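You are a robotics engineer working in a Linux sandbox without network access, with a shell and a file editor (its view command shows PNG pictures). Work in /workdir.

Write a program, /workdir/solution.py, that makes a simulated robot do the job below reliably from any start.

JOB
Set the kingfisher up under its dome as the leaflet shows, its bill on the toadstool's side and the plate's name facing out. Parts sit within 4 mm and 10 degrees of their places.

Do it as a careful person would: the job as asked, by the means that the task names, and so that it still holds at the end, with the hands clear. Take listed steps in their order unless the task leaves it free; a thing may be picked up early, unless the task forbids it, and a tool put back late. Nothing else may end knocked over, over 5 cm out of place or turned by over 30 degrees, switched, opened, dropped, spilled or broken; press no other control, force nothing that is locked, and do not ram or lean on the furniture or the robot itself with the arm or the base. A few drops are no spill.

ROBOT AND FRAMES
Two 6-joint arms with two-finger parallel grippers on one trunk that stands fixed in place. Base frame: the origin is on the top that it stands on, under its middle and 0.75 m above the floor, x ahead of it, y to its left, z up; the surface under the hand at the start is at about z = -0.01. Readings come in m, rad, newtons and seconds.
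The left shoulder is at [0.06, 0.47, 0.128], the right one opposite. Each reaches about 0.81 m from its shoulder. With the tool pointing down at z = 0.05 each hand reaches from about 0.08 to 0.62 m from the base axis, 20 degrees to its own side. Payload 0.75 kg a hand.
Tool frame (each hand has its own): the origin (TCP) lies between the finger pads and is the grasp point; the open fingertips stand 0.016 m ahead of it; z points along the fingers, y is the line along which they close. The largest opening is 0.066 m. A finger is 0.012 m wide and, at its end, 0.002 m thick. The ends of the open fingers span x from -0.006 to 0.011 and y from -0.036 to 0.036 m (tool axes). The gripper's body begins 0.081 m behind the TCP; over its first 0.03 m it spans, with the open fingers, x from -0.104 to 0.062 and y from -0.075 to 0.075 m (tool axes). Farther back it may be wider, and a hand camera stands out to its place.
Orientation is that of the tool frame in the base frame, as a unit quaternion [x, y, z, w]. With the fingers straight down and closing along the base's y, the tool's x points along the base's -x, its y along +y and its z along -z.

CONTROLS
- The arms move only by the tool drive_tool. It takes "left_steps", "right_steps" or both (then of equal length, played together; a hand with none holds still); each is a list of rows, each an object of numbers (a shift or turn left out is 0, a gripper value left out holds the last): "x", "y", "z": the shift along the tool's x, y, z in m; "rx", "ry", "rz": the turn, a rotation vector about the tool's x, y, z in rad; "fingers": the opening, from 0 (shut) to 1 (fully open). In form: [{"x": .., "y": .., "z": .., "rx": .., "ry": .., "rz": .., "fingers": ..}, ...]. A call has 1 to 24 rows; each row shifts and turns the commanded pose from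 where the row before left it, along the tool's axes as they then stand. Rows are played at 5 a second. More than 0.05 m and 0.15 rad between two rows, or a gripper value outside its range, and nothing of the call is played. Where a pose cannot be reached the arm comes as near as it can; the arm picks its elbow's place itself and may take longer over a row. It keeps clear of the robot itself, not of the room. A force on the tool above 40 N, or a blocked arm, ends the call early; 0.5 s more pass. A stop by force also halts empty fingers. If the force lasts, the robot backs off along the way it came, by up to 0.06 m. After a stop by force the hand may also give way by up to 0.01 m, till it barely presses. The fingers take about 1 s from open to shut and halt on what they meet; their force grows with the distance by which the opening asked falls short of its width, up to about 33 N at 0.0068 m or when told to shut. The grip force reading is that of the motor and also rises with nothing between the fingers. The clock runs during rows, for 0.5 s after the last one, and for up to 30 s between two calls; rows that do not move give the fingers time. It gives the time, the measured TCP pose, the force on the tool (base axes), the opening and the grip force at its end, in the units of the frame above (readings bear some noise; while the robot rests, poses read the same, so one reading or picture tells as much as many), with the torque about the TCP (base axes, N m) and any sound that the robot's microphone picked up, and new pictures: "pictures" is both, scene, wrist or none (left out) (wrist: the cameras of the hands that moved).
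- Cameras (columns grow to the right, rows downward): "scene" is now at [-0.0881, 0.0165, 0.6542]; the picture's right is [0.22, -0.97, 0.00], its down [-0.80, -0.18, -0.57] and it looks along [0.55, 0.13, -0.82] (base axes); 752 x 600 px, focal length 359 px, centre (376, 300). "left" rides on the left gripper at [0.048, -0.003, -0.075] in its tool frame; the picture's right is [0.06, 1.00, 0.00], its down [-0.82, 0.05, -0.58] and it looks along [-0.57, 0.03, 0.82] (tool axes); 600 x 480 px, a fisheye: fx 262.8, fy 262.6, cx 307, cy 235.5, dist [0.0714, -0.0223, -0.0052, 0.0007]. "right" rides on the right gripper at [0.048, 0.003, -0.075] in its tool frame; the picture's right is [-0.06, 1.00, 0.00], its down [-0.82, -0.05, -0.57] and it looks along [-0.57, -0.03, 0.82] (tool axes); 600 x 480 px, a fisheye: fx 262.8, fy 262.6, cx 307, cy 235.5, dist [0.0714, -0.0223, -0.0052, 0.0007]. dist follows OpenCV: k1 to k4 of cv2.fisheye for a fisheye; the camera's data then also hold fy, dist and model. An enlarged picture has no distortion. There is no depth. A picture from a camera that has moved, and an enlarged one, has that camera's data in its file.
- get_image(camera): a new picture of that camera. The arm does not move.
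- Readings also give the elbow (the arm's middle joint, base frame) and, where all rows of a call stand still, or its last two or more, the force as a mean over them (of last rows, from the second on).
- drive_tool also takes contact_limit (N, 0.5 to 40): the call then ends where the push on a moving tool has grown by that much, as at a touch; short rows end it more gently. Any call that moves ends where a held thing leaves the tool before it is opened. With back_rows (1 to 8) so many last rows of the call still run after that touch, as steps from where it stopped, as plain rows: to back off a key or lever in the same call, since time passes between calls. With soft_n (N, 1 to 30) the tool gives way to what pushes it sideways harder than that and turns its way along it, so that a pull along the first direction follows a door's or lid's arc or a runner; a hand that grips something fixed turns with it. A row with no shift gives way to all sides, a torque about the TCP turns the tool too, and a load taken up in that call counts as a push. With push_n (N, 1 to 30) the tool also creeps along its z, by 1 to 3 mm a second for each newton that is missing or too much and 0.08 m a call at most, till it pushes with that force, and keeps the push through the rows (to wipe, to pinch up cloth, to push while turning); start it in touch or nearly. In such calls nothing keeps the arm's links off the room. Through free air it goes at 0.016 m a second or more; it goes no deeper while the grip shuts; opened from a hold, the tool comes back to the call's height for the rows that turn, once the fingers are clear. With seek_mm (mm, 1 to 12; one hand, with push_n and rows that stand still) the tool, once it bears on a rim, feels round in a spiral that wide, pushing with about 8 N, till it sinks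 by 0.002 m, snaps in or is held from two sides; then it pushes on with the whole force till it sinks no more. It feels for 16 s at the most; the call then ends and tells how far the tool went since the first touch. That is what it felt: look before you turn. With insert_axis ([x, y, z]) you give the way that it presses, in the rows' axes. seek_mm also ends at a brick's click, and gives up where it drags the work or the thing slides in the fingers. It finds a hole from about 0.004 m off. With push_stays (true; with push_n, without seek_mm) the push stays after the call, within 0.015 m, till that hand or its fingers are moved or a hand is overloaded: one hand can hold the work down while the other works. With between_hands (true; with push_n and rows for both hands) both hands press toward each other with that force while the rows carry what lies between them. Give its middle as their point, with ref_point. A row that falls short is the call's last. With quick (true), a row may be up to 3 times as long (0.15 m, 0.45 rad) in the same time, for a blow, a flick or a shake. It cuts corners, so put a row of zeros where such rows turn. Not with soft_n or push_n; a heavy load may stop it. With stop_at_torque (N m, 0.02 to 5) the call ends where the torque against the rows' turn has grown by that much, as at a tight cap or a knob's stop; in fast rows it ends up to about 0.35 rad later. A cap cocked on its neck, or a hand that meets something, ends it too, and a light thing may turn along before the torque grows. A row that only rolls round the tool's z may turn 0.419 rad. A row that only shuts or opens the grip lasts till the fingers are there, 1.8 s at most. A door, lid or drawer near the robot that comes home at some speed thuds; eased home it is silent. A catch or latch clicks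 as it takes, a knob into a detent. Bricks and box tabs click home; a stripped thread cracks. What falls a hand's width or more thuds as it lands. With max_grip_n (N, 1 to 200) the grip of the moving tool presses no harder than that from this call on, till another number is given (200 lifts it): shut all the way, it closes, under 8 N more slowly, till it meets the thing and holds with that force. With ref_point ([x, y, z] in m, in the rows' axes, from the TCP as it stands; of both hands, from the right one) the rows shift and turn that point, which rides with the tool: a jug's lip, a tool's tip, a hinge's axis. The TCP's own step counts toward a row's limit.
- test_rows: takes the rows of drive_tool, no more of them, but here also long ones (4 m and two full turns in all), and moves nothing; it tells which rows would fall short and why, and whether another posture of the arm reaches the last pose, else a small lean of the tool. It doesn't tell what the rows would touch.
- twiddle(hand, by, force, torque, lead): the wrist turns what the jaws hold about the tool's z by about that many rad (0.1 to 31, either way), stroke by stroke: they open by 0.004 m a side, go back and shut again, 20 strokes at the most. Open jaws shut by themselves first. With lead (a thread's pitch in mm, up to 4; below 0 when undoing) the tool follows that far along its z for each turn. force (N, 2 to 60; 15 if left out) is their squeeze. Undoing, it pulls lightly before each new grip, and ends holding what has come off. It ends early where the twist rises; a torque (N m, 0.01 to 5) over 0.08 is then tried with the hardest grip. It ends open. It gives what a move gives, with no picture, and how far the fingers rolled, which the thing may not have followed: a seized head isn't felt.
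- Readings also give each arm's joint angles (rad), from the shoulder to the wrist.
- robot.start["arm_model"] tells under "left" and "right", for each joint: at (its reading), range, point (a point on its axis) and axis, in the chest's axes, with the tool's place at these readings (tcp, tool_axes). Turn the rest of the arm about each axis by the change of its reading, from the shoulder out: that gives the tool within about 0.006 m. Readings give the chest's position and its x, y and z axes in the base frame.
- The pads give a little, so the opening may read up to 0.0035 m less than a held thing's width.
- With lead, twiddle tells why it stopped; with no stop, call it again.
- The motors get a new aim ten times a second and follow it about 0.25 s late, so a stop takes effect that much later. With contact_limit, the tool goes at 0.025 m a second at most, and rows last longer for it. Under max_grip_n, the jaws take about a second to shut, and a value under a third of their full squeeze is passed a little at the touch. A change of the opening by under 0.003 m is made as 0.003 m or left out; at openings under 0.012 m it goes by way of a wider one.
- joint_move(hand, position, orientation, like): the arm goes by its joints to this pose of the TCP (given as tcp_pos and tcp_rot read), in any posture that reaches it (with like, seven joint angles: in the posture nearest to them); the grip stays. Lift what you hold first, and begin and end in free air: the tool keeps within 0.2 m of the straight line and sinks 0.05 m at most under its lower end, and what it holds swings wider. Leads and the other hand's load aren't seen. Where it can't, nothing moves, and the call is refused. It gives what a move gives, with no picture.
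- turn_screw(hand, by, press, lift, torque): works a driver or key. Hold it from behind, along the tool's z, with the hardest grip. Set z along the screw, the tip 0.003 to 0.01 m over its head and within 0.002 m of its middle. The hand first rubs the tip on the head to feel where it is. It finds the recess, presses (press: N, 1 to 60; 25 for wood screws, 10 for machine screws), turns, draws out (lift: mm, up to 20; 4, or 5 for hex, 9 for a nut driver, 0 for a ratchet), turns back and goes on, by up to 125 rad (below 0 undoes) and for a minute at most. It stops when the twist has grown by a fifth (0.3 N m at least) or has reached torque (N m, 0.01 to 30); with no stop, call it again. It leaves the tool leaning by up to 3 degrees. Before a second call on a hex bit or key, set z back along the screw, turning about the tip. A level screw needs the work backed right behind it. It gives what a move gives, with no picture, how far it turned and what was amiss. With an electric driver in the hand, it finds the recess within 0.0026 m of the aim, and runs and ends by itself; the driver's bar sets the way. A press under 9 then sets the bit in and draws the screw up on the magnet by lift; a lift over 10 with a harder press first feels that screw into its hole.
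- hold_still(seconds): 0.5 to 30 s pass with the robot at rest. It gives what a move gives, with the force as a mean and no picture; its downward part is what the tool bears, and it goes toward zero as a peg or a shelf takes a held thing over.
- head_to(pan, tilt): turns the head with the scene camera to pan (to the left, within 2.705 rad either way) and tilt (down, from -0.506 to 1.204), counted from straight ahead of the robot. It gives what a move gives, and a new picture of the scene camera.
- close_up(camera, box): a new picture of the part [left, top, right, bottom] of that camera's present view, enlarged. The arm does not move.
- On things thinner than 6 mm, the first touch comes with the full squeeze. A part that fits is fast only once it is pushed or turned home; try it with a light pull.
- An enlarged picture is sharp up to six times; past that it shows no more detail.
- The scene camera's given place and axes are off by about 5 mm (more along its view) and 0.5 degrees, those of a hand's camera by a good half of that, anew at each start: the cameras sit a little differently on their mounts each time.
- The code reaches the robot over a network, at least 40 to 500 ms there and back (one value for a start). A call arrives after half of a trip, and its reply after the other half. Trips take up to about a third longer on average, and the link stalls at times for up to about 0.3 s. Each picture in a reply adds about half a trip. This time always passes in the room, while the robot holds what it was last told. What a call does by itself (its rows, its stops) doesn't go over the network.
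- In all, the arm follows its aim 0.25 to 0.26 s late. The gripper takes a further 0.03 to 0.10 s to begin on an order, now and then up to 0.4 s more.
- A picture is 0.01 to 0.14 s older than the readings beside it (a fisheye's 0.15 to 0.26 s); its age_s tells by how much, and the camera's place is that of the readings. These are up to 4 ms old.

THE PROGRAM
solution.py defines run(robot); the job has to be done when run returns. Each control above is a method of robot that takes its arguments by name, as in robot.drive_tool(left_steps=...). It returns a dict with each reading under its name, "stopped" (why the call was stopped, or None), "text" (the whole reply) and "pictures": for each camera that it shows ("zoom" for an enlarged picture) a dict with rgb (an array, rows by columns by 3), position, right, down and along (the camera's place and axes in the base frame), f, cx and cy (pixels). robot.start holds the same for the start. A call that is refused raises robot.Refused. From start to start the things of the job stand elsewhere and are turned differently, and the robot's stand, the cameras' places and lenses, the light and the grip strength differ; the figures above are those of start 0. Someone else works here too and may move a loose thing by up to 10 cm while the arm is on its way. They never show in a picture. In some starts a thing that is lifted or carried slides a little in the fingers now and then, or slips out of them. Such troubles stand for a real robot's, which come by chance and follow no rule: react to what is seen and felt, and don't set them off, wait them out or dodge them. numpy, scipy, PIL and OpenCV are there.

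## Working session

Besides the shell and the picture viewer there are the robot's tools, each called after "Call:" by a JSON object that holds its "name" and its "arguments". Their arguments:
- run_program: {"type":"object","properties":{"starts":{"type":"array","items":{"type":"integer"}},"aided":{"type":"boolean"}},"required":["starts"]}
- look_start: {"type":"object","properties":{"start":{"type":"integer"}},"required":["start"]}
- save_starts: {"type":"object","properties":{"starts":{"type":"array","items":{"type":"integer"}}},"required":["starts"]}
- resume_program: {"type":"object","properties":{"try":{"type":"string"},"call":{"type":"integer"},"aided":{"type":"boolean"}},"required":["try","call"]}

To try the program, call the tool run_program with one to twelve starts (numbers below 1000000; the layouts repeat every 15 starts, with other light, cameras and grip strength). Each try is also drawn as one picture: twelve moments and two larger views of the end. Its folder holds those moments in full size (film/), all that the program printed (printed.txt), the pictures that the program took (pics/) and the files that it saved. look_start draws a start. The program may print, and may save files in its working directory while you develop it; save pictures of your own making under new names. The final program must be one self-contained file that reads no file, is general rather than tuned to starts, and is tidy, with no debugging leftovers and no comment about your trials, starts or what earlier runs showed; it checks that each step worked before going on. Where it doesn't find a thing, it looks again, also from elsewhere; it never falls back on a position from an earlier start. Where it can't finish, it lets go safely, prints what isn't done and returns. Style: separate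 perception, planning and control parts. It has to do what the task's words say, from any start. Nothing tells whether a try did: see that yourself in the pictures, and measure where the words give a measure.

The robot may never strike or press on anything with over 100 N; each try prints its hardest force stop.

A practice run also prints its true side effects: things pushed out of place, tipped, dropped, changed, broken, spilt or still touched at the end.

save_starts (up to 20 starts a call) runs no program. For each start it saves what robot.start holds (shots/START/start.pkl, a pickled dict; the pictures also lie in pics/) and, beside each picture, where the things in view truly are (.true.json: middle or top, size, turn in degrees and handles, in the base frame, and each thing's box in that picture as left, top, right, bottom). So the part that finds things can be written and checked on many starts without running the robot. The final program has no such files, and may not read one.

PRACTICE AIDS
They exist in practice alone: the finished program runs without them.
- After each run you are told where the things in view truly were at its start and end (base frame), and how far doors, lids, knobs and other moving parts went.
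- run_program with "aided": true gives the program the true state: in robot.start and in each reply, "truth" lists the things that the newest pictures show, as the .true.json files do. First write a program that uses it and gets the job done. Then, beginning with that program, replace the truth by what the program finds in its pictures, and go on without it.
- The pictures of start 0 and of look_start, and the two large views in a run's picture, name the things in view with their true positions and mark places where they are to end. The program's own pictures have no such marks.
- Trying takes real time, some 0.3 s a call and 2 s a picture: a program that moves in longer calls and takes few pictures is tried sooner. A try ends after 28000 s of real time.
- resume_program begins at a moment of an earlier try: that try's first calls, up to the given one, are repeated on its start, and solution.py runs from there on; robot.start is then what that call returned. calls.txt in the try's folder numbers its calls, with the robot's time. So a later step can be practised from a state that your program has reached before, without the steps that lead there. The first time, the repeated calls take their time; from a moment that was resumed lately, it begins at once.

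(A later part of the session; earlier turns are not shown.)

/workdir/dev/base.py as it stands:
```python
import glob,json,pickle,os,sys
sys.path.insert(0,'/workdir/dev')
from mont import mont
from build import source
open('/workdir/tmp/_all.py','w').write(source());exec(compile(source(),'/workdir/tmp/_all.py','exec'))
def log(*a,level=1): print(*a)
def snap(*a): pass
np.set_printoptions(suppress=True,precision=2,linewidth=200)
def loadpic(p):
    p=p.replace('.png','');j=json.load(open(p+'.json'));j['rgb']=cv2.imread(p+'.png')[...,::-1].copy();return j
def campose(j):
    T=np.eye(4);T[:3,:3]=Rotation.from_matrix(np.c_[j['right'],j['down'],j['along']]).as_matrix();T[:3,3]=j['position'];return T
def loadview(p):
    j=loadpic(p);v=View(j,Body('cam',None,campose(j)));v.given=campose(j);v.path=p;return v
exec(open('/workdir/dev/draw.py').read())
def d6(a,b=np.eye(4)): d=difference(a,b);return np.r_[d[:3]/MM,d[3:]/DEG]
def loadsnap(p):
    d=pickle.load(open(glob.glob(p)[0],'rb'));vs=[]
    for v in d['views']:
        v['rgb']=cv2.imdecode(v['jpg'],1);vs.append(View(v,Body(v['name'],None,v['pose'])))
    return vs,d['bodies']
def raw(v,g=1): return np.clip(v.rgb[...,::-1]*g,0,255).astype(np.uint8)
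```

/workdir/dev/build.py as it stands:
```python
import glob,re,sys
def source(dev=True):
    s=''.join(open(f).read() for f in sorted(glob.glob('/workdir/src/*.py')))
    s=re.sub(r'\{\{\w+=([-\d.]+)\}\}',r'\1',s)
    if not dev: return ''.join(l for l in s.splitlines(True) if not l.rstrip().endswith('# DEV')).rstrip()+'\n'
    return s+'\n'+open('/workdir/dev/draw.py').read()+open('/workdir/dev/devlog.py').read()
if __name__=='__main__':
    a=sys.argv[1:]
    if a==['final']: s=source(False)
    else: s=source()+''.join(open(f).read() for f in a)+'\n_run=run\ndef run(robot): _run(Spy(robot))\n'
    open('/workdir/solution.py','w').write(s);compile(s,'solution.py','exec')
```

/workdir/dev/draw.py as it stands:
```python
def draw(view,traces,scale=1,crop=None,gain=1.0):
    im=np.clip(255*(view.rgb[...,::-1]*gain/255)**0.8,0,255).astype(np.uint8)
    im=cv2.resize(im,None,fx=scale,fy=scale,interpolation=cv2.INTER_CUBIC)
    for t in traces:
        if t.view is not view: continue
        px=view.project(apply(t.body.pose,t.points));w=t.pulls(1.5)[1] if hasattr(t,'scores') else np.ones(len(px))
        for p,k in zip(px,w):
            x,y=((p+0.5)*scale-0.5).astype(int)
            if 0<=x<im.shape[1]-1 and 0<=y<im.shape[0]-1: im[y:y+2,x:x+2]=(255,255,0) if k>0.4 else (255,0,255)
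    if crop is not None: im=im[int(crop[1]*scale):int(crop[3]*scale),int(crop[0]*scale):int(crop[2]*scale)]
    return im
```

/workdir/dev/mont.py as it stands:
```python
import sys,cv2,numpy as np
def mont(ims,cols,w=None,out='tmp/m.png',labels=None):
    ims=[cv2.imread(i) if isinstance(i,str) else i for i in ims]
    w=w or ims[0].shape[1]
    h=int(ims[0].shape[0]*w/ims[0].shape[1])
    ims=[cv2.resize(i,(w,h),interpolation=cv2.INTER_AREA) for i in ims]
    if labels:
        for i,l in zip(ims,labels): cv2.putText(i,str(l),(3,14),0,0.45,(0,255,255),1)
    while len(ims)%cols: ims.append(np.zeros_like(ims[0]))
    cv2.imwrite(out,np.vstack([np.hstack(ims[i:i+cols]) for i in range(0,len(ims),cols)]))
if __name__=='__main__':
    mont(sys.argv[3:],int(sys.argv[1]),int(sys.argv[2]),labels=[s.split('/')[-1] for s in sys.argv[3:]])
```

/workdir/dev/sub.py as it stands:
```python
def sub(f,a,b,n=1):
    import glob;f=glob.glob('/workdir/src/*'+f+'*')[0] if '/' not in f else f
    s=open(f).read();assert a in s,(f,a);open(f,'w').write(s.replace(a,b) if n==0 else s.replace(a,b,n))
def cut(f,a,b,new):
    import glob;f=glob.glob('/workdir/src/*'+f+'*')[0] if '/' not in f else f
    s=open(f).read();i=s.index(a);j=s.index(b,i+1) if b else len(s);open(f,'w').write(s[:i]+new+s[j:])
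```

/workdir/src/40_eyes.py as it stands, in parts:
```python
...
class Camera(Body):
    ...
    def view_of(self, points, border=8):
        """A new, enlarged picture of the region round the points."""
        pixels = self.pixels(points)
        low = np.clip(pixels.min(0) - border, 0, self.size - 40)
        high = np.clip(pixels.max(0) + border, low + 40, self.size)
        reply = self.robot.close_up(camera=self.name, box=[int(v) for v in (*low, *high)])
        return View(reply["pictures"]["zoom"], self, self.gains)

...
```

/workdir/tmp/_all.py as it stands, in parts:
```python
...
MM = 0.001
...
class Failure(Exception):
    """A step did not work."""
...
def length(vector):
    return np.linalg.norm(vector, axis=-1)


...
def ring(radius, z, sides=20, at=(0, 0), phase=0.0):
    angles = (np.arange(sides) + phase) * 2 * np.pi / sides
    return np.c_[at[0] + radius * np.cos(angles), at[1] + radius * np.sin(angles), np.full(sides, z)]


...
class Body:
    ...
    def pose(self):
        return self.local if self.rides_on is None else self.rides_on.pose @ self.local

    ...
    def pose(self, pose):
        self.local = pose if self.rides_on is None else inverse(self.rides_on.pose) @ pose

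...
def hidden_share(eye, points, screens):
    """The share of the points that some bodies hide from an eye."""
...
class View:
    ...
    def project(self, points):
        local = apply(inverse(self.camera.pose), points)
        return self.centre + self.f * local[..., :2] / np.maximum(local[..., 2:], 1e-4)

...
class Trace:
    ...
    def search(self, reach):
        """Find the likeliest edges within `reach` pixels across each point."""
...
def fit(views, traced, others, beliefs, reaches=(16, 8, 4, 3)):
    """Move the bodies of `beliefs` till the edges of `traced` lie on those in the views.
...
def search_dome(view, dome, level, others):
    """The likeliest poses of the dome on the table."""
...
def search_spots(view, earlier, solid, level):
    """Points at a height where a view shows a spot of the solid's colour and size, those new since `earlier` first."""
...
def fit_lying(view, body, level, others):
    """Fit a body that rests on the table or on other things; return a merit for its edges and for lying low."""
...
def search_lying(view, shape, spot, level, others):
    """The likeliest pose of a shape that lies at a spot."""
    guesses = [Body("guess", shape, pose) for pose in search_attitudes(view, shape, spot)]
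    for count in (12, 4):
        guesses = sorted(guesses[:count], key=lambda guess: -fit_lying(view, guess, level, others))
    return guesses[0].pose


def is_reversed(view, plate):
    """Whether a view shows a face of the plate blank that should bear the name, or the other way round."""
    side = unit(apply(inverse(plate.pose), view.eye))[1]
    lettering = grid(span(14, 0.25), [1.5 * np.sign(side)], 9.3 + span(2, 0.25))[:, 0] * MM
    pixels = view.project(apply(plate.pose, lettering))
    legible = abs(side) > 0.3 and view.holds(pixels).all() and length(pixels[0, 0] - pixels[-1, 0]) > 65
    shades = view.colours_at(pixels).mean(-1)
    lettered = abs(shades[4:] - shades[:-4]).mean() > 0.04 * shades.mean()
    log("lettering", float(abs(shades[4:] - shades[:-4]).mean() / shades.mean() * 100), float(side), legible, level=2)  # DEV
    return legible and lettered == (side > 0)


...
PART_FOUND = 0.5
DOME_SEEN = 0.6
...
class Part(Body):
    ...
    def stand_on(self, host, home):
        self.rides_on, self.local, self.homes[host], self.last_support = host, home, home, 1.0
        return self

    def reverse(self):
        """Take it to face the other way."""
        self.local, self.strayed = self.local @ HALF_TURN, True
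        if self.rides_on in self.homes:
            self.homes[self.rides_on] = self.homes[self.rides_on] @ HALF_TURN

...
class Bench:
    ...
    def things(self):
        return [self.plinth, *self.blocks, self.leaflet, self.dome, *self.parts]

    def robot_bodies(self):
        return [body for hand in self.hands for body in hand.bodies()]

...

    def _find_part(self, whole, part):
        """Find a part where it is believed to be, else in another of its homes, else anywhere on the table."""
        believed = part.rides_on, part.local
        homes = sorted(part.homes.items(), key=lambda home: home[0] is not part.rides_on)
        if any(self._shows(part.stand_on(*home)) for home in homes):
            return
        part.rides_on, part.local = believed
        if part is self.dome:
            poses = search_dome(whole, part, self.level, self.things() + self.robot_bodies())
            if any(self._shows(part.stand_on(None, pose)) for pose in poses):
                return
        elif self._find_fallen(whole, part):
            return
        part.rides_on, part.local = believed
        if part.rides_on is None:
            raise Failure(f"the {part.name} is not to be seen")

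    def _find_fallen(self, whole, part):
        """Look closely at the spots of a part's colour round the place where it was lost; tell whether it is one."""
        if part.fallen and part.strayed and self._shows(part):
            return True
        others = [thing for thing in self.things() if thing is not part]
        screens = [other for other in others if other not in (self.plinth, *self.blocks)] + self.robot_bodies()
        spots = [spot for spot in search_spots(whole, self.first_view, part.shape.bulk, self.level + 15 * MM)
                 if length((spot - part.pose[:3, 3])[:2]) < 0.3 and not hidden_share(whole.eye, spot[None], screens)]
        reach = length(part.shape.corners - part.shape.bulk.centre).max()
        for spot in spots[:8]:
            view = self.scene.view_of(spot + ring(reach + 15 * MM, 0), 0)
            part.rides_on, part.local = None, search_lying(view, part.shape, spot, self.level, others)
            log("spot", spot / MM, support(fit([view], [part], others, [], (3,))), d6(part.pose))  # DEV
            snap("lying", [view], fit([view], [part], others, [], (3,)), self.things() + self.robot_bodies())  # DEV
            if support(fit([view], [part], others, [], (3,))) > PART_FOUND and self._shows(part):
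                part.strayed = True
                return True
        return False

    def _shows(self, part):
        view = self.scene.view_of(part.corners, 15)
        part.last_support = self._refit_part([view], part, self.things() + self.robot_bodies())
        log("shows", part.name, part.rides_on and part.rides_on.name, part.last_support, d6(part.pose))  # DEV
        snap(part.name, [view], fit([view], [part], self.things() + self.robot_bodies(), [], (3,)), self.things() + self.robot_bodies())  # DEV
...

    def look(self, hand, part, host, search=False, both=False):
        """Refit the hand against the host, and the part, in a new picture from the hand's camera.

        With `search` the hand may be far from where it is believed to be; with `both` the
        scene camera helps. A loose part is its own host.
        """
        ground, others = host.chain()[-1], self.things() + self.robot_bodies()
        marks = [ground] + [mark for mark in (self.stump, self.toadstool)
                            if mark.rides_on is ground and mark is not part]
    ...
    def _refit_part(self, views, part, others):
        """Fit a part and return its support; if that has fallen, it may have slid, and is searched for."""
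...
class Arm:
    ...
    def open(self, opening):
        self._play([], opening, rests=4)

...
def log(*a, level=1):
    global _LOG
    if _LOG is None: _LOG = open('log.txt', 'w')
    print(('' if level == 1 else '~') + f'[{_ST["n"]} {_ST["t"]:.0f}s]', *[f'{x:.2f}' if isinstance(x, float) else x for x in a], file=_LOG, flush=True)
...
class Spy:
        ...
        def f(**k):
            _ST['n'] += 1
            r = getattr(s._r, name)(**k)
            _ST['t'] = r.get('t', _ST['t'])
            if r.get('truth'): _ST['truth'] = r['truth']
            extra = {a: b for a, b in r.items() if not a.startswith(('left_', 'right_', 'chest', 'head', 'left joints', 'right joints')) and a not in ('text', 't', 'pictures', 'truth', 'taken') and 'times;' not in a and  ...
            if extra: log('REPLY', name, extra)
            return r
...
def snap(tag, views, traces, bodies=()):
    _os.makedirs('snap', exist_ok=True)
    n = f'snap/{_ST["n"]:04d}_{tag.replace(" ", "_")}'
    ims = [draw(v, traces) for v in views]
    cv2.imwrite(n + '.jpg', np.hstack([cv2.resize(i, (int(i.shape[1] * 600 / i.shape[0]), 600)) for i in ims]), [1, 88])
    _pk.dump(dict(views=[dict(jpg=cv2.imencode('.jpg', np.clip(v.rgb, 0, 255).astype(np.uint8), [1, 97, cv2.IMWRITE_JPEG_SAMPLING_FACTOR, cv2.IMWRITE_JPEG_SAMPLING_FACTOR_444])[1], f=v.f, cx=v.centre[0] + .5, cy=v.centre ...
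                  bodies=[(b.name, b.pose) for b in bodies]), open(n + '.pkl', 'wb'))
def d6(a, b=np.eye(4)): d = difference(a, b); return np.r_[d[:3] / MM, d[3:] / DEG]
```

```bash
cd /workdir && export OMP_NUM_THREADS=1; python3 - <<'EOF'
import sys;sys.path.insert(0,'dev')
from sub import *
sub('37_','abs(side) > 0.3 ','abs(side) > 0.36 ')
cut('45_','    def _find_part','    def look(','''    def _find_part(self, whole, part):
        """Find a part where it is believed to be, else in another of its homes, else anywhere on the table."""
        believed, last_place = (part.rides_on, part.local), part.pose[:3, 3]
        homes = sorted(part.homes.items(), key=lambda home: home[0] is not part.rides_on)
        if any(self._shows(part.stand_on(*home)) for home in homes):
            return
        if part is self.dome:
            poses = search_dome(whole, part, self.level, self.things() + self.robot_bodies())
        else:
            poses = self._search_fallen(whole, part, last_place)
        if any(self._shows(part.stand_on(None, pose)) for pose in poses):
            return
        part.rides_on, part.local = believed
        if part.rides_on is None:
            raise Failure(f"the {part.name} is not to be seen")

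    def _search_fallen(self, whole, part, last_place):
        """Yield a part's likeliest pose at each spot of its colour round the place where it was lost."""
        others = [thing for thing in self.things() if thing is not part]
        screens = [other for other in others if other not in (self.plinth, *self.blocks)] + self.robot_bodies()
        spots = [spot for spot in search_spots(whole, self.first_view, part.shape.bulk, self.level + 15 * MM)
                 if length((spot - last_place)[:2]) < 0.35 and not hidden_share(whole.eye, spot[None], screens)]
        reach = length(part.shape.corners - part.shape.bulk.centre).max() + 15 * MM
        for spot in spots[:8]:
            yield search_lying(self.scene.view_of(spot + ring(reach, 0), 0), part.shape, spot, self.level, others)

    def _shows(self, part):
        """Whether a close look confirms the part where it is believed to be."""
        view, others = self.scene.view_of(part.corners, 15), self.things() + self.robot_bodies()
        part.last_support = self._refit_part([view], part, others)
        log("shows", part.name, part.rides_on and part.rides_on.name, part.last_support, d6(part.pose))  # DEV
        snap(part.name, [view], fit([view], [part], others, [], (3,)), others)  # DEV
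        if part.last_support < (DOME_SEEN if part is self.dome else PART_FOUND):
            return False
        if part.fallen:
            fit_lying(view, part, self.level, [thing for thing in self.things() if thing is not part])
            part.strayed = True
        if part is self.plate and is_reversed(view, part):
            part.reverse()
        return True

''')
EOF
M=1 ONLY=5 timeout 550 python3 dev/mock.py 3 drop:plate:2 | cut -c1-600; python3 dev/build.py dev/exp7.py
```

```text
** ['drop', 'plate', '2']
** lies plate [ 203.6  174.2   -8.5  -13.5 -120.5  120.5]
The kingfisher stands under its dome.
[1, 1, 1, 1, 1, 1, 0] 84 calls 40 s
== m1_mock
 | 16 plate l12 #0.14 t10  <29:the held thing left the tool> | 44 plate l12 #1.06 t55 lvv+
```

Call:
{"name": "run_program", "arguments": {"starts": [1,3,5,9], "aided": true}}

```text
start 1: the program ran to its end; ended at 902 s after 620 calls; force stops 1, the hardest at 41 N; side effects: none; picture: runs/031_start1/film.png
truly, at the start (base frame, m): stump middle [0.248, 0.455, 0.03], turned -90.0 degrees; bulrush middle [0.367, 0.389, 0.064], turned -94.0 degrees; bulrush middle [0.363, 0.329, 0.064], turned -94.0 degrees; toadstool middle [0.36, 0.269, 0.031], turned -94.0 degrees; wired kingfisher middle [0.248, 0.395, 0.049], turned -90.0 degrees; kingfisher plate middle [0.248, 0.305, 0.026], turned -90.0 degrees; knobbed dome middle [0.272, -0.092, 0.092], turned -129.0 degrees; groundwork block middle [0.363, 0.329, 0.009], turned -94.0 degrees; bird block middle [0.248, 0.38, 0.009], turned -90.0 degrees; kingfisher leaflet middle [0.617, 0.22, 0.13], turned -111.0 degrees; mossy plinth middle [0.333, 0.118, 0.012], turned -92.0 degrees
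truly, at the end (base frame, m): stump middle [0.333, 0.112, 0.036], turned -92.0 degrees; bulrush middle [0.368, 0.09, 0.07], turned -125.0 degrees; bulrush middle [0.299, 0.292, 0.028], turned 56.0 degrees; toadstool middle [0.296, 0.139, 0.037], turned -111.0 degrees; wired kingfisher middle [0.201, 0.441, 0.016], turned -142.0 degrees; kingfisher plate middle [0.253, 0.285, 0.035], turned -91.0 degrees; knobbed dome middle [0.272, -0.092, 0.092], turned -129.0 degrees; bird block middle [0.249, 0.379, 0.009], turned -91.0 degrees; groundwork block middle [0.363, 0.328, 0.009], turned -93.0 degrees
[1, 1, 0, 1, 0, 0]

start 3: the program ran to its end; ended at 1494 s after 894 calls; force stops 8, the hardest at 40 N; side effects: none; picture: runs/031_start3/film.png
truly, at the start (base frame, m): stump middle [0.24, 0.448, 0.024], turned -94.0 degrees; bulrush middle [0.377, 0.404, 0.058], turned -94.0 degrees; bulrush middle [0.373, 0.344, 0.058], turned -94.0 degrees; toadstool middle [0.369, 0.285, 0.025], turned -94.0 degrees; wired kingfisher middle [0.236, 0.389, 0.043], turned -94.0 degrees; kingfisher plate middle [0.229, 0.298, 0.02], turned -94.0 degrees; knobbed dome middle [0.268, -0.046, 0.086], turned -85.0 degrees; groundwork block middle [0.373, 0.344, 0.003], turned -94.0 degrees; bird block middle [0.234, 0.373, 0.003], turned -94.0 degrees; mossy plinth middle [0.335, 0.143, 0.006], turned -92.0 degrees; kingfisher leaflet middle [0.569, 0.126, 0.124], turned -84.0 degrees
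truly, at the end (base frame, m): 
[0, 1, 0, 1, 0, 0]

start 5: the program ran to its end; ended at 1540 s after 878 calls; force stops 9, the hardest at 43 N; side effects: none; picture: runs/031_start5/film.png
truly, at the start (base frame, m): stump middle [0.28, 0.462, 0.027], turned -100.0 degrees; bulrush middle [0.388, 0.435, 0.062], turned -86.0 degrees; bulrush middle [0.393, 0.375, 0.062], turned -86.0 degrees; toadstool middle [0.397, 0.315, 0.028], turned -86.0 degrees; wired kingfisher middle [0.27, 0.403, 0.047], turned -100.0 degrees; kingfisher plate middle [0.255, 0.314, 0.023], turned -100.0 degrees; knobbed dome middle [0.181, -0.064, 0.089], turned -85.0 degrees; groundwork block middle [0.393, 0.375, 0.007], turned -86.0 degrees; bird block middle [0.268, 0.388, 0.007], turned -100.0 degrees; kingfisher leaflet middle [0.588, 0.16, 0.127], turned -85.0 degrees
truly, at the end (base frame, m): stump middle [0.336, 0.112, 0.033], turned -93.0 degrees; bulrush middle [0.371, 0.09, 0.068], turned -123.0 degrees; bulrush middle [0.349, 0.329, 0.001], turned 6.0 degrees; toadstool middle [0.391, 0.304, 0.043], turned -87.0 degrees; wired kingfisher middle [0.197, 0.522, 0.004], turned 7.0 degrees; kingfisher plate middle [0.258, 0.122, 0.022], turned -92.0 degrees; knobbed dome middle [0.181, -0.064, 0.089], turned -85.0 degrees; bird block middle [0.268, 0.388, 0.007], turned -100.0 degrees; groundwork block middle [0.394, 0.375, 0.007], turned -86.0 degrees
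[1, 1, 0, 0, 0, 1]

start 9: the program ran to its end; ended at 1276 s after 790 calls; force stops 8, the hardest at 45 N; side effects: none; picture: runs/031_start9/film.png
truly, at the start (base frame, m): stump middle [0.22, 0.447, 0.026], turned -97.0 degrees; bulrush middle [0.387, 0.37, 0.06], turned -130.0 degrees; bulrush middle [0.348, 0.324, 0.06], turned -130.0 degrees; toadstool middle [0.309, 0.278, 0.027], turned -130.0 degrees; wired kingfisher middle [0.213, 0.388, 0.045], turned -97.0 degrees; kingfisher plate middle [0.203, 0.298, 0.022], turned -97.0 degrees; knobbed dome middle [0.262, -0.104, 0.088], turned -126.0 degrees; bird block middle [0.212, 0.373, 0.005], turned -97.0 degrees; groundwork block middle [0.348, 0.324, 0.005], turned -130.0 degrees; mossy plinth middle [0.334, 0.132, 0.008], turned -92.0 degrees; kingfisher leaflet middle [0.578, 0.14, 0.126], turned -93.0 degrees
truly, at the end (base frame, m): stump middle [0.333, 0.126, 0.032], turned -93.0 degrees; bulrush middle [0.369, 0.104, 0.066], turned -166.0 degrees; bulrush middle [0.371, 0.152, 0.066], turned -140.0 degrees; toadstool middle [0.296, 0.153, 0.033], turned -133.0 degrees; wired kingfisher middle [0.162, 0.168, 0.002], turned 41.0 degrees; kingfisher plate middle [0.256, 0.135, 0.021], turned -92.0 degrees; knobbed dome middle [0.262, -0.104, 0.088], turned -126.0 degrees; bird block middle [0.206, 0.371, 0.005], turned -97.0 degrees; groundwork block middle [0.347, 0.325, 0.005], turned -130.0 degrees
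[1, 1, 1, 1, 0, 1]
```

```bash
cd /workdir && sed -i "s/    elif t.startswith('NOTE'): o+=f' ({c}:{t\[5:60\]})'/    elif t.startswith('NOTE survey'): o+='s'\n    elif t.startswith('NOTE'): o+=f' ({c}:{t[5:13]})'/" dev/sm && cat > dev/sq <<'EOF'
#!/bin/bash
dev/sm $1 | python3 -c "
import sys,re
for l in sys.stdin:
    l=re.sub(r'(<\d+:([^>]*)>)((s* <\d+:\2>)+)',lambda m:m[1]+'x%d'%(1+m[3].count('<')),l)
    print(re.sub(r'\b(the|is) ','',l).rstrip())
"
EOF
chmod +x dev/sq; dev/sq 031
```

```text
== 031_start1
 | 16 stump l12 #0.09 t18  <35:DROPPED> | 50 stump l12 #0.86 t-56 lvv+ | 93 bulrus l12 #0.02 t25 llvvvv+ | 145 bulrus l12 #0.01 t25  <163:DROPPED> <176:there no way to take bulrush>x9 (248:GAVE UP) | 252 toadst l12 #0.11 t20  <272:DROPPED> | 286 toadst l12 #0.04 t-8 lvlllvlllvvllvvv+ | 395 bird l12 #0.08 t20  <415:DROPPED> <429:there no way to take bird>x9 (501:GAVE UP) | 505 plate l12 #0.24 t10  <515:stopped in row 2 (left hand): force on tool passed its l> | 526 plate l12 #0.14 t10  <547:DROPPED> | 561 plate l12 #0.09 t0  <580:fingers do not get round plate> | 591 plate l12 #0.09 t0  <611:fingers do not get round plate> <613:out of reach>x6 (618:GAVE UP)
== 031_start3
 | 16 stump l12 #0.09 t18  <38:DROPPED> | 58 stump l0 #3.72 t-160  <69:out of reach> | 86 stump l0 #3.72 t-160  <97:out of reach> | 114 stump l0 #3.72 t-160  <125:out of reach> | 142 stump l0 #3.73 t-160  <153:out of reach> | 170 stump l0 #3.71 t-160  <181:out of reach> | 198 stump l0 #3.72 t-160  <209:out of reach> | 226 stump l0 #3.72 t-160  <237:out of reach> | 254 stump l0 #3.73 t-160  <265:out of reach> | 282 stump l0 #3.71 t-160  <293:out of reach> (293:GAVE UP) | 299 bulrus l12 #0.02 t25 lvvv+ | 344 bulrus l12 #0.02 t25  <364:DROPPED> <377:there no way to take bulrush>x9 (449:GAVE UP) | 453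 toadst l12 #0.11 t30  <475:DROPPED> | 490 toadst l12 #0.03 t-0 llllllvllvvlllllvvvv+ | 600 plate l12 #0.18 t10  <617:DROPPED> | 631 plate l12 #2.97 t-88  (673:lay down)- <679:plate not in its place> | 693 plate l12 #0.63 t48  <707:stopped in row 2 (left hand): force on tool passed its l> | 719 plate l12 #0.63 t48  <731:stopped in row 2 (left hand): force on tool passed its l> | 743 plate l12 #0.63 t48  <756:stopped in row 2 (left hand): force on tool passed its l> | 768 plate l12 #0.63 t48  <780:stopped in row 2 (left hand): force on tool passed its l> | 792 plate l12 #0.63 t48  <804:stopped in row 2 (left hand): force on tool passed its l> | 816 plate l12 #0.63 t48  <830:stopped in row 2 (left hand): force on tool passed its l> | 842 plate l12 #0.63 t48  <863:stopped in row 2 (left hand): force on tool passed its l> | 875 plate l12 #0.63 t48  <888:stopped in row 2 (left hand): force on tool passed its l> (888:GAVE UP)
== 031_start5
 | 16 stump l12 #0.09 t18  <35:DROPPED> | 50 stump l12 #0.64 t56 lvvvv+ | 90 bulrus l12 #0.01 t25 lvvv+ | 131 bulrus l12 #0.02 t25  <148:DROPPED> <161:there no way to take bulrush>x9 (233:GAVE UP) | 237 toadst l12 #0.10 t20  <256:DROPPED> | 268 toadst l12 #0.10 t20  <274:toadstool not where it was> | 285 toadst l12 #0.10 t20  <291:toadstool not where it was> | 302 toadst l12 #0.10 t20  <308:toadstool not where it was> | 319 toadst l12 #0.10 t20  <325:toadstool not where it was> | 336 toadst l12 #0.10 t20  <339:toadstool not where it was> | 350 toadst l12 #0.11 t30  <353:groundwork block not where it was> | 364 toadst l12 #0.10 t20  <367:toadstool not where it was> | 378 toadst l12 #0.11 t30  <381:groundwork block not where it was> | 392 toadst l12 #0.11 t30  <395:groundwork block not where it was> (395:GAVE UP) | 400 bird l12 #0.08 t20  <421:DROPPED>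 | 438 bird l12 #3.39 t-120  <450:stopped in row 2 (left hand): force on tool passed its l> | 461 bird l12 #3.39 t-120  <473:stopped in row 2 (left hand): force on tool passed its l> | 484 bird l12 #3.39 t-120  <496:stopped in row 2 (left hand): force on tool passed its l> | 507 bird l12 #3.39 t-120  <519:stopped in row 2 (left hand): force on tool passed its l> | 530 bird l12 #3.39 t-120  <541:stopped in row 2 (left hand): force on tool passed its l> | 552 bird l12 #3.39 t-120  <563:stopped in row 2 (left hand): force on tool passed its l> | 574 bird l12 #3.39 t-120  <586:stopped in row 2 (left hand): force on tool passed its l> | 597 bird l12 #3.39 t-120  <608:stopped in row 2 (left hand): force on tool passed its l> | 619 bird l12 #3.39 t-120  <631:stopped in row 2 (left hand): force on tool passed its l> (631:GAVE UP) | 636 plate l12 #0.14 t30  <639:plate not where it was> | 650 plate l12 #0.15 t10  <676:DROPPED> | 690 plate l12 #0.10 t8  <710:fingers do not get round plate> | 722 plate l12 #0.10 t8  <744:fingers do not get round plate> | 756 plate l12 #0.09 t8  <778:fingers do not get round plate> | 790 plate l12 #0.10 t8 lllllvlvvv+
== 031_start9
 | 16 stump l12 #0.13 t28  <39:DROPPED> | 54 stump l12 #0.75 t56 lvvv+ | 92 bulrus l12 #0.01 t25 lvv+ | 133 bulrus l12 #0.01 t25  <156:DROPPED> | 170 bulrus l12 #3.82 t-120  (194:lay down)- <200:bulrush not in its place> | 214 bulrus l12 #0.72 t-56 lvvv+ | 263 toadst l12 #0.11 t20  <283:DROPPED> | 297 toadst l12 #0.26 t48 lvvv+ | 342 bird l12 #0.22 t0  <364:DROPPED> | 381 bird r12 #1.78 t-56  <422:fingers missed bird> | 439 bird l12 #1.00 t56  <457:stopped in row 2 (left hand): force on tool passed its l> | 469 bird l12 #1.00 t56  <497:stopped in row 2 (left hand): force on tool passed its l> | 509 bird l12 #1.00 t56  <524:stopped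 in row 2 (left hand): force on tool passed its l> | 536 bird l12 #1.00 t56  <558:stopped in row 2 (left hand): force on tool passed its l> | 570 bird l12 #1.00 t56  <585:stopped in row 2 (left hand): force on tool passed its l> | 597 bird l12 #1.00 t56  <611:stopped in row 2 (left hand): force on tool passed its l> | 623 bird l12 #0.99 t56  <640:stopped in row 2 (left hand): force on tool passed its l> | 652 bird l12 #1.01 t56  <671:stopped in row 2 (left hand): force on tool passed its l> (671:GAVE UP) | 677 plate l12 #0.16 t10  <704:DROPPED> | 718 plate l12 #0.09 t0  <722:plate not where it was> | 733 plate l12 #0.09 t0 lllvvv+
```

```bash
cd /workdir && sed -i 's/t\[8:\].replace("the arm was stopped: ","")\[:64\]/re.sub(r"stopped in row.*force.*","FORCE",t[8:].replace("the arm was stopped: ",""))[:64]/' dev/sm; ALL=1 W=150 dev/lg 031_start3 694 707 'sup|settle|move' | sed -E 's/(move \[[^]]*\]).*/\1/'; echo; ALL=1 W=150 dev/lg 031_start9 440 457 'sup|settle' ; echo; ALL=1 W=150 dev/lg 031_start5 439 450 'sup|settle'; echo;  ALL=1 W=150 dev/lg 031_start1 562 580 'sup|settle'; python3 dev/mont.py 2 800 $(ls runs/031_start3/snap/070[0-6]_*.jpg | tail -1) $(ls runs/031_start9/snap/04[45][0-6]_*.jpg | tail -1) $(ls runs/031_start5/snap/044*.jpg | tail -1) $(ls runs/031_start1/snap/0580*.jpg | tail -1)
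```

```text
698 plate sup [65 64] [0 0 0 0 0 0] held [5.2 -48.5 56.4] [-6.6 -9.1 7.5 3.4 -2 -3.5] 57.20 [-0 -2 3]
~699 move [0.6 -6.7 7.4 4.6 -0.4 -1.8]
~700 move [-0.1 -0.7 1 3.9 -0.2 -2.5]
702 plate sup [66 74] [0 0 0 0 0 0] held [0.9 -26.7 27.8] [-5.8 -8.9 8.4 5.6 -1.5 -3] 57.20 [-1 -2 4]
~703 move [-1.2 -1.5 -0.2 -3.2 1.2 4.2]
~703 settle [-0.3 0.3 0.1] [-0.1 -0.1 0]
~704 move [10.7 9.8 2 4.1 -8.7 -0.1]
~704 settle [2.4 1.4 -3.3] [-0.4 -0.2 -0.2]
~705 move [6.6 12.1 2.4 6.2 -3.4 -9]
~705 settle [2.1 2 -3.2] [-0.1 -0.1 -0.1]
~706 move [6.9 13.6 -0.6 1.9 0.1 0]
~706 settle [2.1 2 -3.1] [-0.1 -0 0.1]

445 bird sup [61 37] [0 0 0 0 0 0] held [-19.7 84.1 69.9] [-7.6 -1.5 0.9 1.6 -1.9 1.7] 45.10 [0 3 -1]
449 bird sup [60 0] [0 0 0 0 0 0] held [-13.3 24 47.3] [-7 -2.7 0.5 1.6 -2.1 1.5] 45.10 [1 -10 -4]
~450 settle [0.6 -0.3 -0.6] [-0 -0 0]
~451 settle [1.9 3.4 -4.3] [-0.7 -0.2 -0.3]
~452 settle [1.9 3.4 -4.3] [-0.7 -0.2 -0.3]
~453 settle [1.9 3.4 -4.3] [-0.7 -0.2 -0.3]
~454 settle [2 3.4 -4.2] [-0.7 -0.1 -0.2]
~455 settle [2 3.4 -4.2] [-0.7 -0.1 -0.1]
~456 settle [2 3.2 -4.1] [-0.7 -0 -0.1]

442 bird sup [56 52] [0 0 0 0 0 0] held [20.7 51.8 3.7] [-5.9 1.9 -2.4 5 -1.2 3.5] 44.50 [4 5 -2]
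446 bird sup [54 53] [0 0 0 0 0 0] held [8.6 24.7 24.3] [-5.6 -0.6 -2.1 3.9 -1 2.6] 44.50 [-1 2 4]
~447 settle [-0.6 -0.4 -0.5] [0.2 0.4 0.2]
~448 settle [-0.7 -2.1 -3] [-0 -0.2 0.1]
~449 settle [-1 -2.2 -2.7] [0 0.6 0.4]

565 plate sup [81 81] [0 0 0 0 0 0] held [5.3 -1.2 59.5] [-3.9 -2.7 10.4 -1 0.1 -0.6] 14.60 [4 -4 -1]
569 plate sup [77 81] [0 0 0 0 0 0] held [0 0.8 36.5] [-3.7 -3 11.1 -3.8 0.7 -1] 14.60 [0 -0 3]
~570 settle [0.5 0.1 -0.7] [-0 -0.4 -0.4]
~571 settle [0.4 0.4 1.9] [-0.1 0.1 -0.1]
~572 settle [-0.2 0.3 -0.5] [-0.5 -0.4 0.1]
574 plate sup [70 69] [0 0 0 0 0 0] held [9.8 3.1 -0] [-12.2 0.4 21.3 -5.3 -3.7 -0.1] 14.60 [6 -6 -2]
~575 settle [0 0.7 -0.8] [-0 0 0]
577 plate sup [67 77] [0 0 0 0 0 0] held [2.1 -1 5.7] [-15.2 0.7 25.1 -3.9 -7.7 -0.3] 14.60 [-5 5 -0]
~578 settle [0.1 -0.1 -0.7] [0.1 0.3 0.1]
580 plate sup [58 73] [0 0 0 0 0 0] held [4.2 -0.3 3.6] [-22.3 0.4 30.1 -2.5 -8 -0.1] 14.60 [-4 7 -1]
```

View /workdir/tmp/m.png

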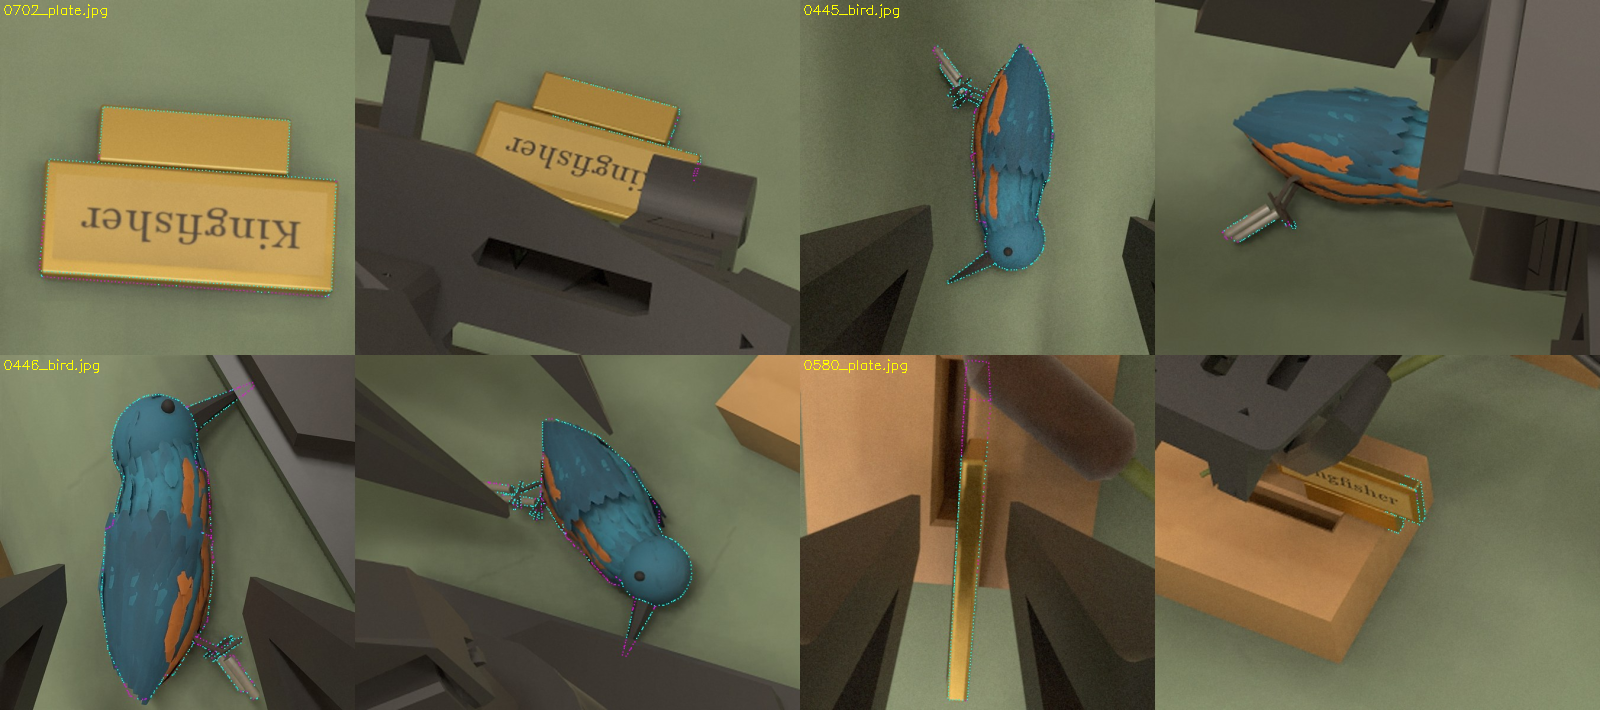

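```bash
cd /workdir && cat > tmp/v.py <<'EOF'
import sys;sys.path.insert(0,'dev')
from base import *
ims=[]
for a in sys.argv[2:]:
    n,c,name=a.split(':');f=[f for f in sorted(glob.glob(f'runs/{sys.argv[1]}_start{n}/snap/*whole.pkl')) if int(f.split('/')[-1][:4])<=int(c)][-1]
    (v,),b=loadsnap(f);p=max((p for k,p in b if k==name),key=lean_of);x,y=v.project(p[:3,3]).astype(int);ims.append(cv2.resize(raw(v,1.2)[max(y-70,0):y+70,max(x-80,0):x+80],(400,350),interpolation=cv2.INTER_CUBIC))
mont(ims,4)
EOF
python3 tmp/v.py 031 1:176:bulrush 3:377:bulrush 5:161:bulrush 3:58:stump; grep -n "^ *42[0-2]" runs/031_start9/calls.txt | cut -c1-100; dev/lg 031_start9 410 422 ' sup'; dev/lg 031_start3 632 675 ' sup';  dev/lg 031_start3 60 69 'REPLY' | cut -c1-250
```

```text
420:420 709.5 s close_up
421:421 712.1 s drive_tool
422:422 713.7 s drive_tool
411 bird sup [53 0] [0 0 0 0 0 0] held [-2.7 3.4 33] [-2.8 2.4 -3.5 1.6 -1.1 -7.8] 44.10 [-3 3 15]
420 bird sup [55 0] [0 0 0 0 0 0] held [-2.4 3.2 33] [-2.8 2.2 -3.7 1.5 -1 -7.7] 44.20 [-4 19 16]
635 plate sup [73 83] [0 0 0 0 0 0] held [-10.7 -74.2 16.7] [5.6 -6.7 1.3 1.9 -3.8 -3.7] 57.00 [2 -0 4]
639 plate sup [74 85] [0 0 0 0 0 0] held [4 -32.9 7] [1.1 -3.9 1.1 4.4 -5.6 -4.4] 57.00 [1 -1 4]
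649 plate sup [71 81] [0 0 0 0 0 0] held [-0.5 -7 8] [-1.5 -4.1 -0.2 3.1 -2.4 -4.9] 55.90 [-9 8 23]
658 plate sup [80 83] [0 0 0 0 0 0] held [0.3 -5.2 8.8] [-2.1 -3.7 0.4 3.8 -0.1 -4.8] 57.00 [11 -4 27]
667 plate sup [81 83] [0 0 0 0 0 0] held [-0.9 -4.8 12.4] [-1.6 -4.3 -0.8 3.1 0 -5.1] 56.20 [-16 -1 22]
69 REPLY drive_tool {'left hand out of reach, approached as far as the arm can': "row 5 (row 5: the arm would meet the robot's body; short by 0.005 m and 0.0 ra
```

View /workdir/tmp/m.png

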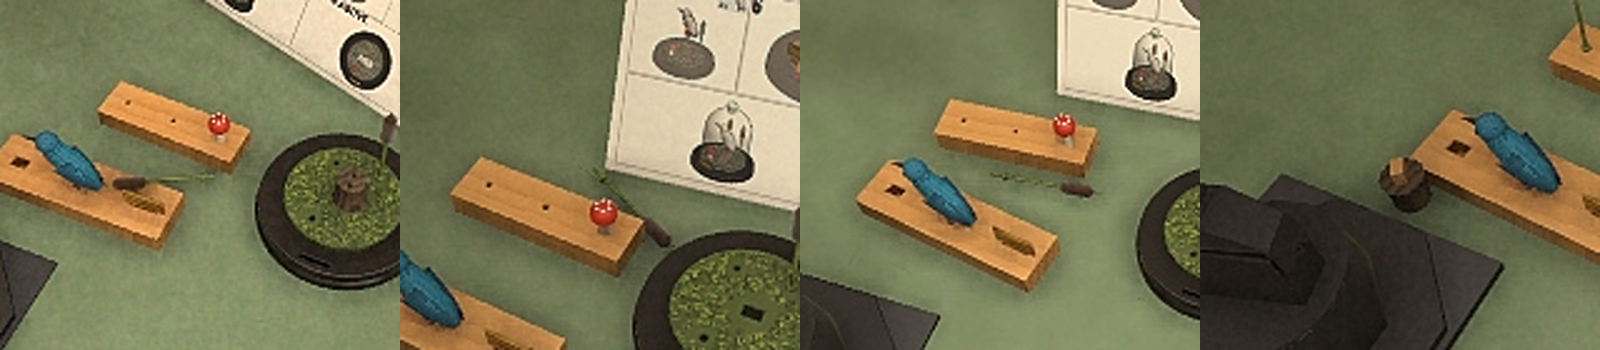

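```bash
cd /workdir && python3 - <<'EOF'
import glob,re,numpy as np,collections
C=collections.Counter()
for f in sorted(glob.glob('runs/02[3-9]*/log.txt')):
    seq=[];last=-9
    def done():
        if len(seq)>0:
            C['n']+=1
            for k in (1,2):
                for i in range(k,len(seq)):
                    if np.linalg.norm(seq[i])>1.8 and seq[i]@seq[i-k]>.75*seq[i-k]@seq[i-k] and np.linalg.norm(seq[i]-seq[i-k])<.7:
                        C[k]+=1
                        if k==2 or C[k]<6: print(k,f[5:17],last,[round(float(np.linalg.norm(s)),1) for s in seq])
                        break
    for l in open(f):
        if 'settle' in l:
            c=int(l[2:].split()[0]);m=np.array(re.search(r'settle \[([^\]]*)',l)[1].split(),float)
            if c!=last+1 or (seq and np.linalg.norm(seq[-1]*(1,1,.5))<.65): done();seq=[]
            seq.append(m);last=c
print(C)
EOF
```

```text
1 023_start20/ 116 [2.5, 3.0, 2.9, 1.5, 1.9, 0.7]
2 023_start21/ 259 [3.5, 2.4, 1.4, 0.9, 1.9, 1.9, 0.8]
1 023_start22/ 256 [1.4, 1.8, 1.4, 2.5, 2.3, 1.3]
1 023_start24/ 321 [2.6, 2.7, 3.2, 3.4, 0.9, 2.9]
1 023_start24/ 378 [3.2, 2.1, 2.1, 2.1, 1.2, 0.7]
2 023_start24/ 378 [3.2, 2.1, 2.1, 2.1, 1.2, 0.7]
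2 023_start24/ 414 [2.4, 1.4, 2.1, 2.7, 2.1, 2.8]
1 023_start24/ 423 [1.7, 2.0, 2.0, 2.0, 1.9, 1.4]
2 023_start24/ 423 [1.7, 2.0, 2.0, 2.0, 1.9, 1.4]
2 023_start24/ 432 [2.0, 2.7, 2.1, 2.1, 2.2, 1.9]
2 023_start24/ 463 [3.2, 7.7, 7.8, 7.8, 7.9, 6.4]
2 024_start27/ 235 [1.2, 1.8, 1.5, 1.9, 3.5, 0.6]
2 029_start43/ 64 [1.5, 1.7, 1.5, 1.6, 2.0, 0.6]
Counter({'n': 1553, 1: 18, 2: 8})
```

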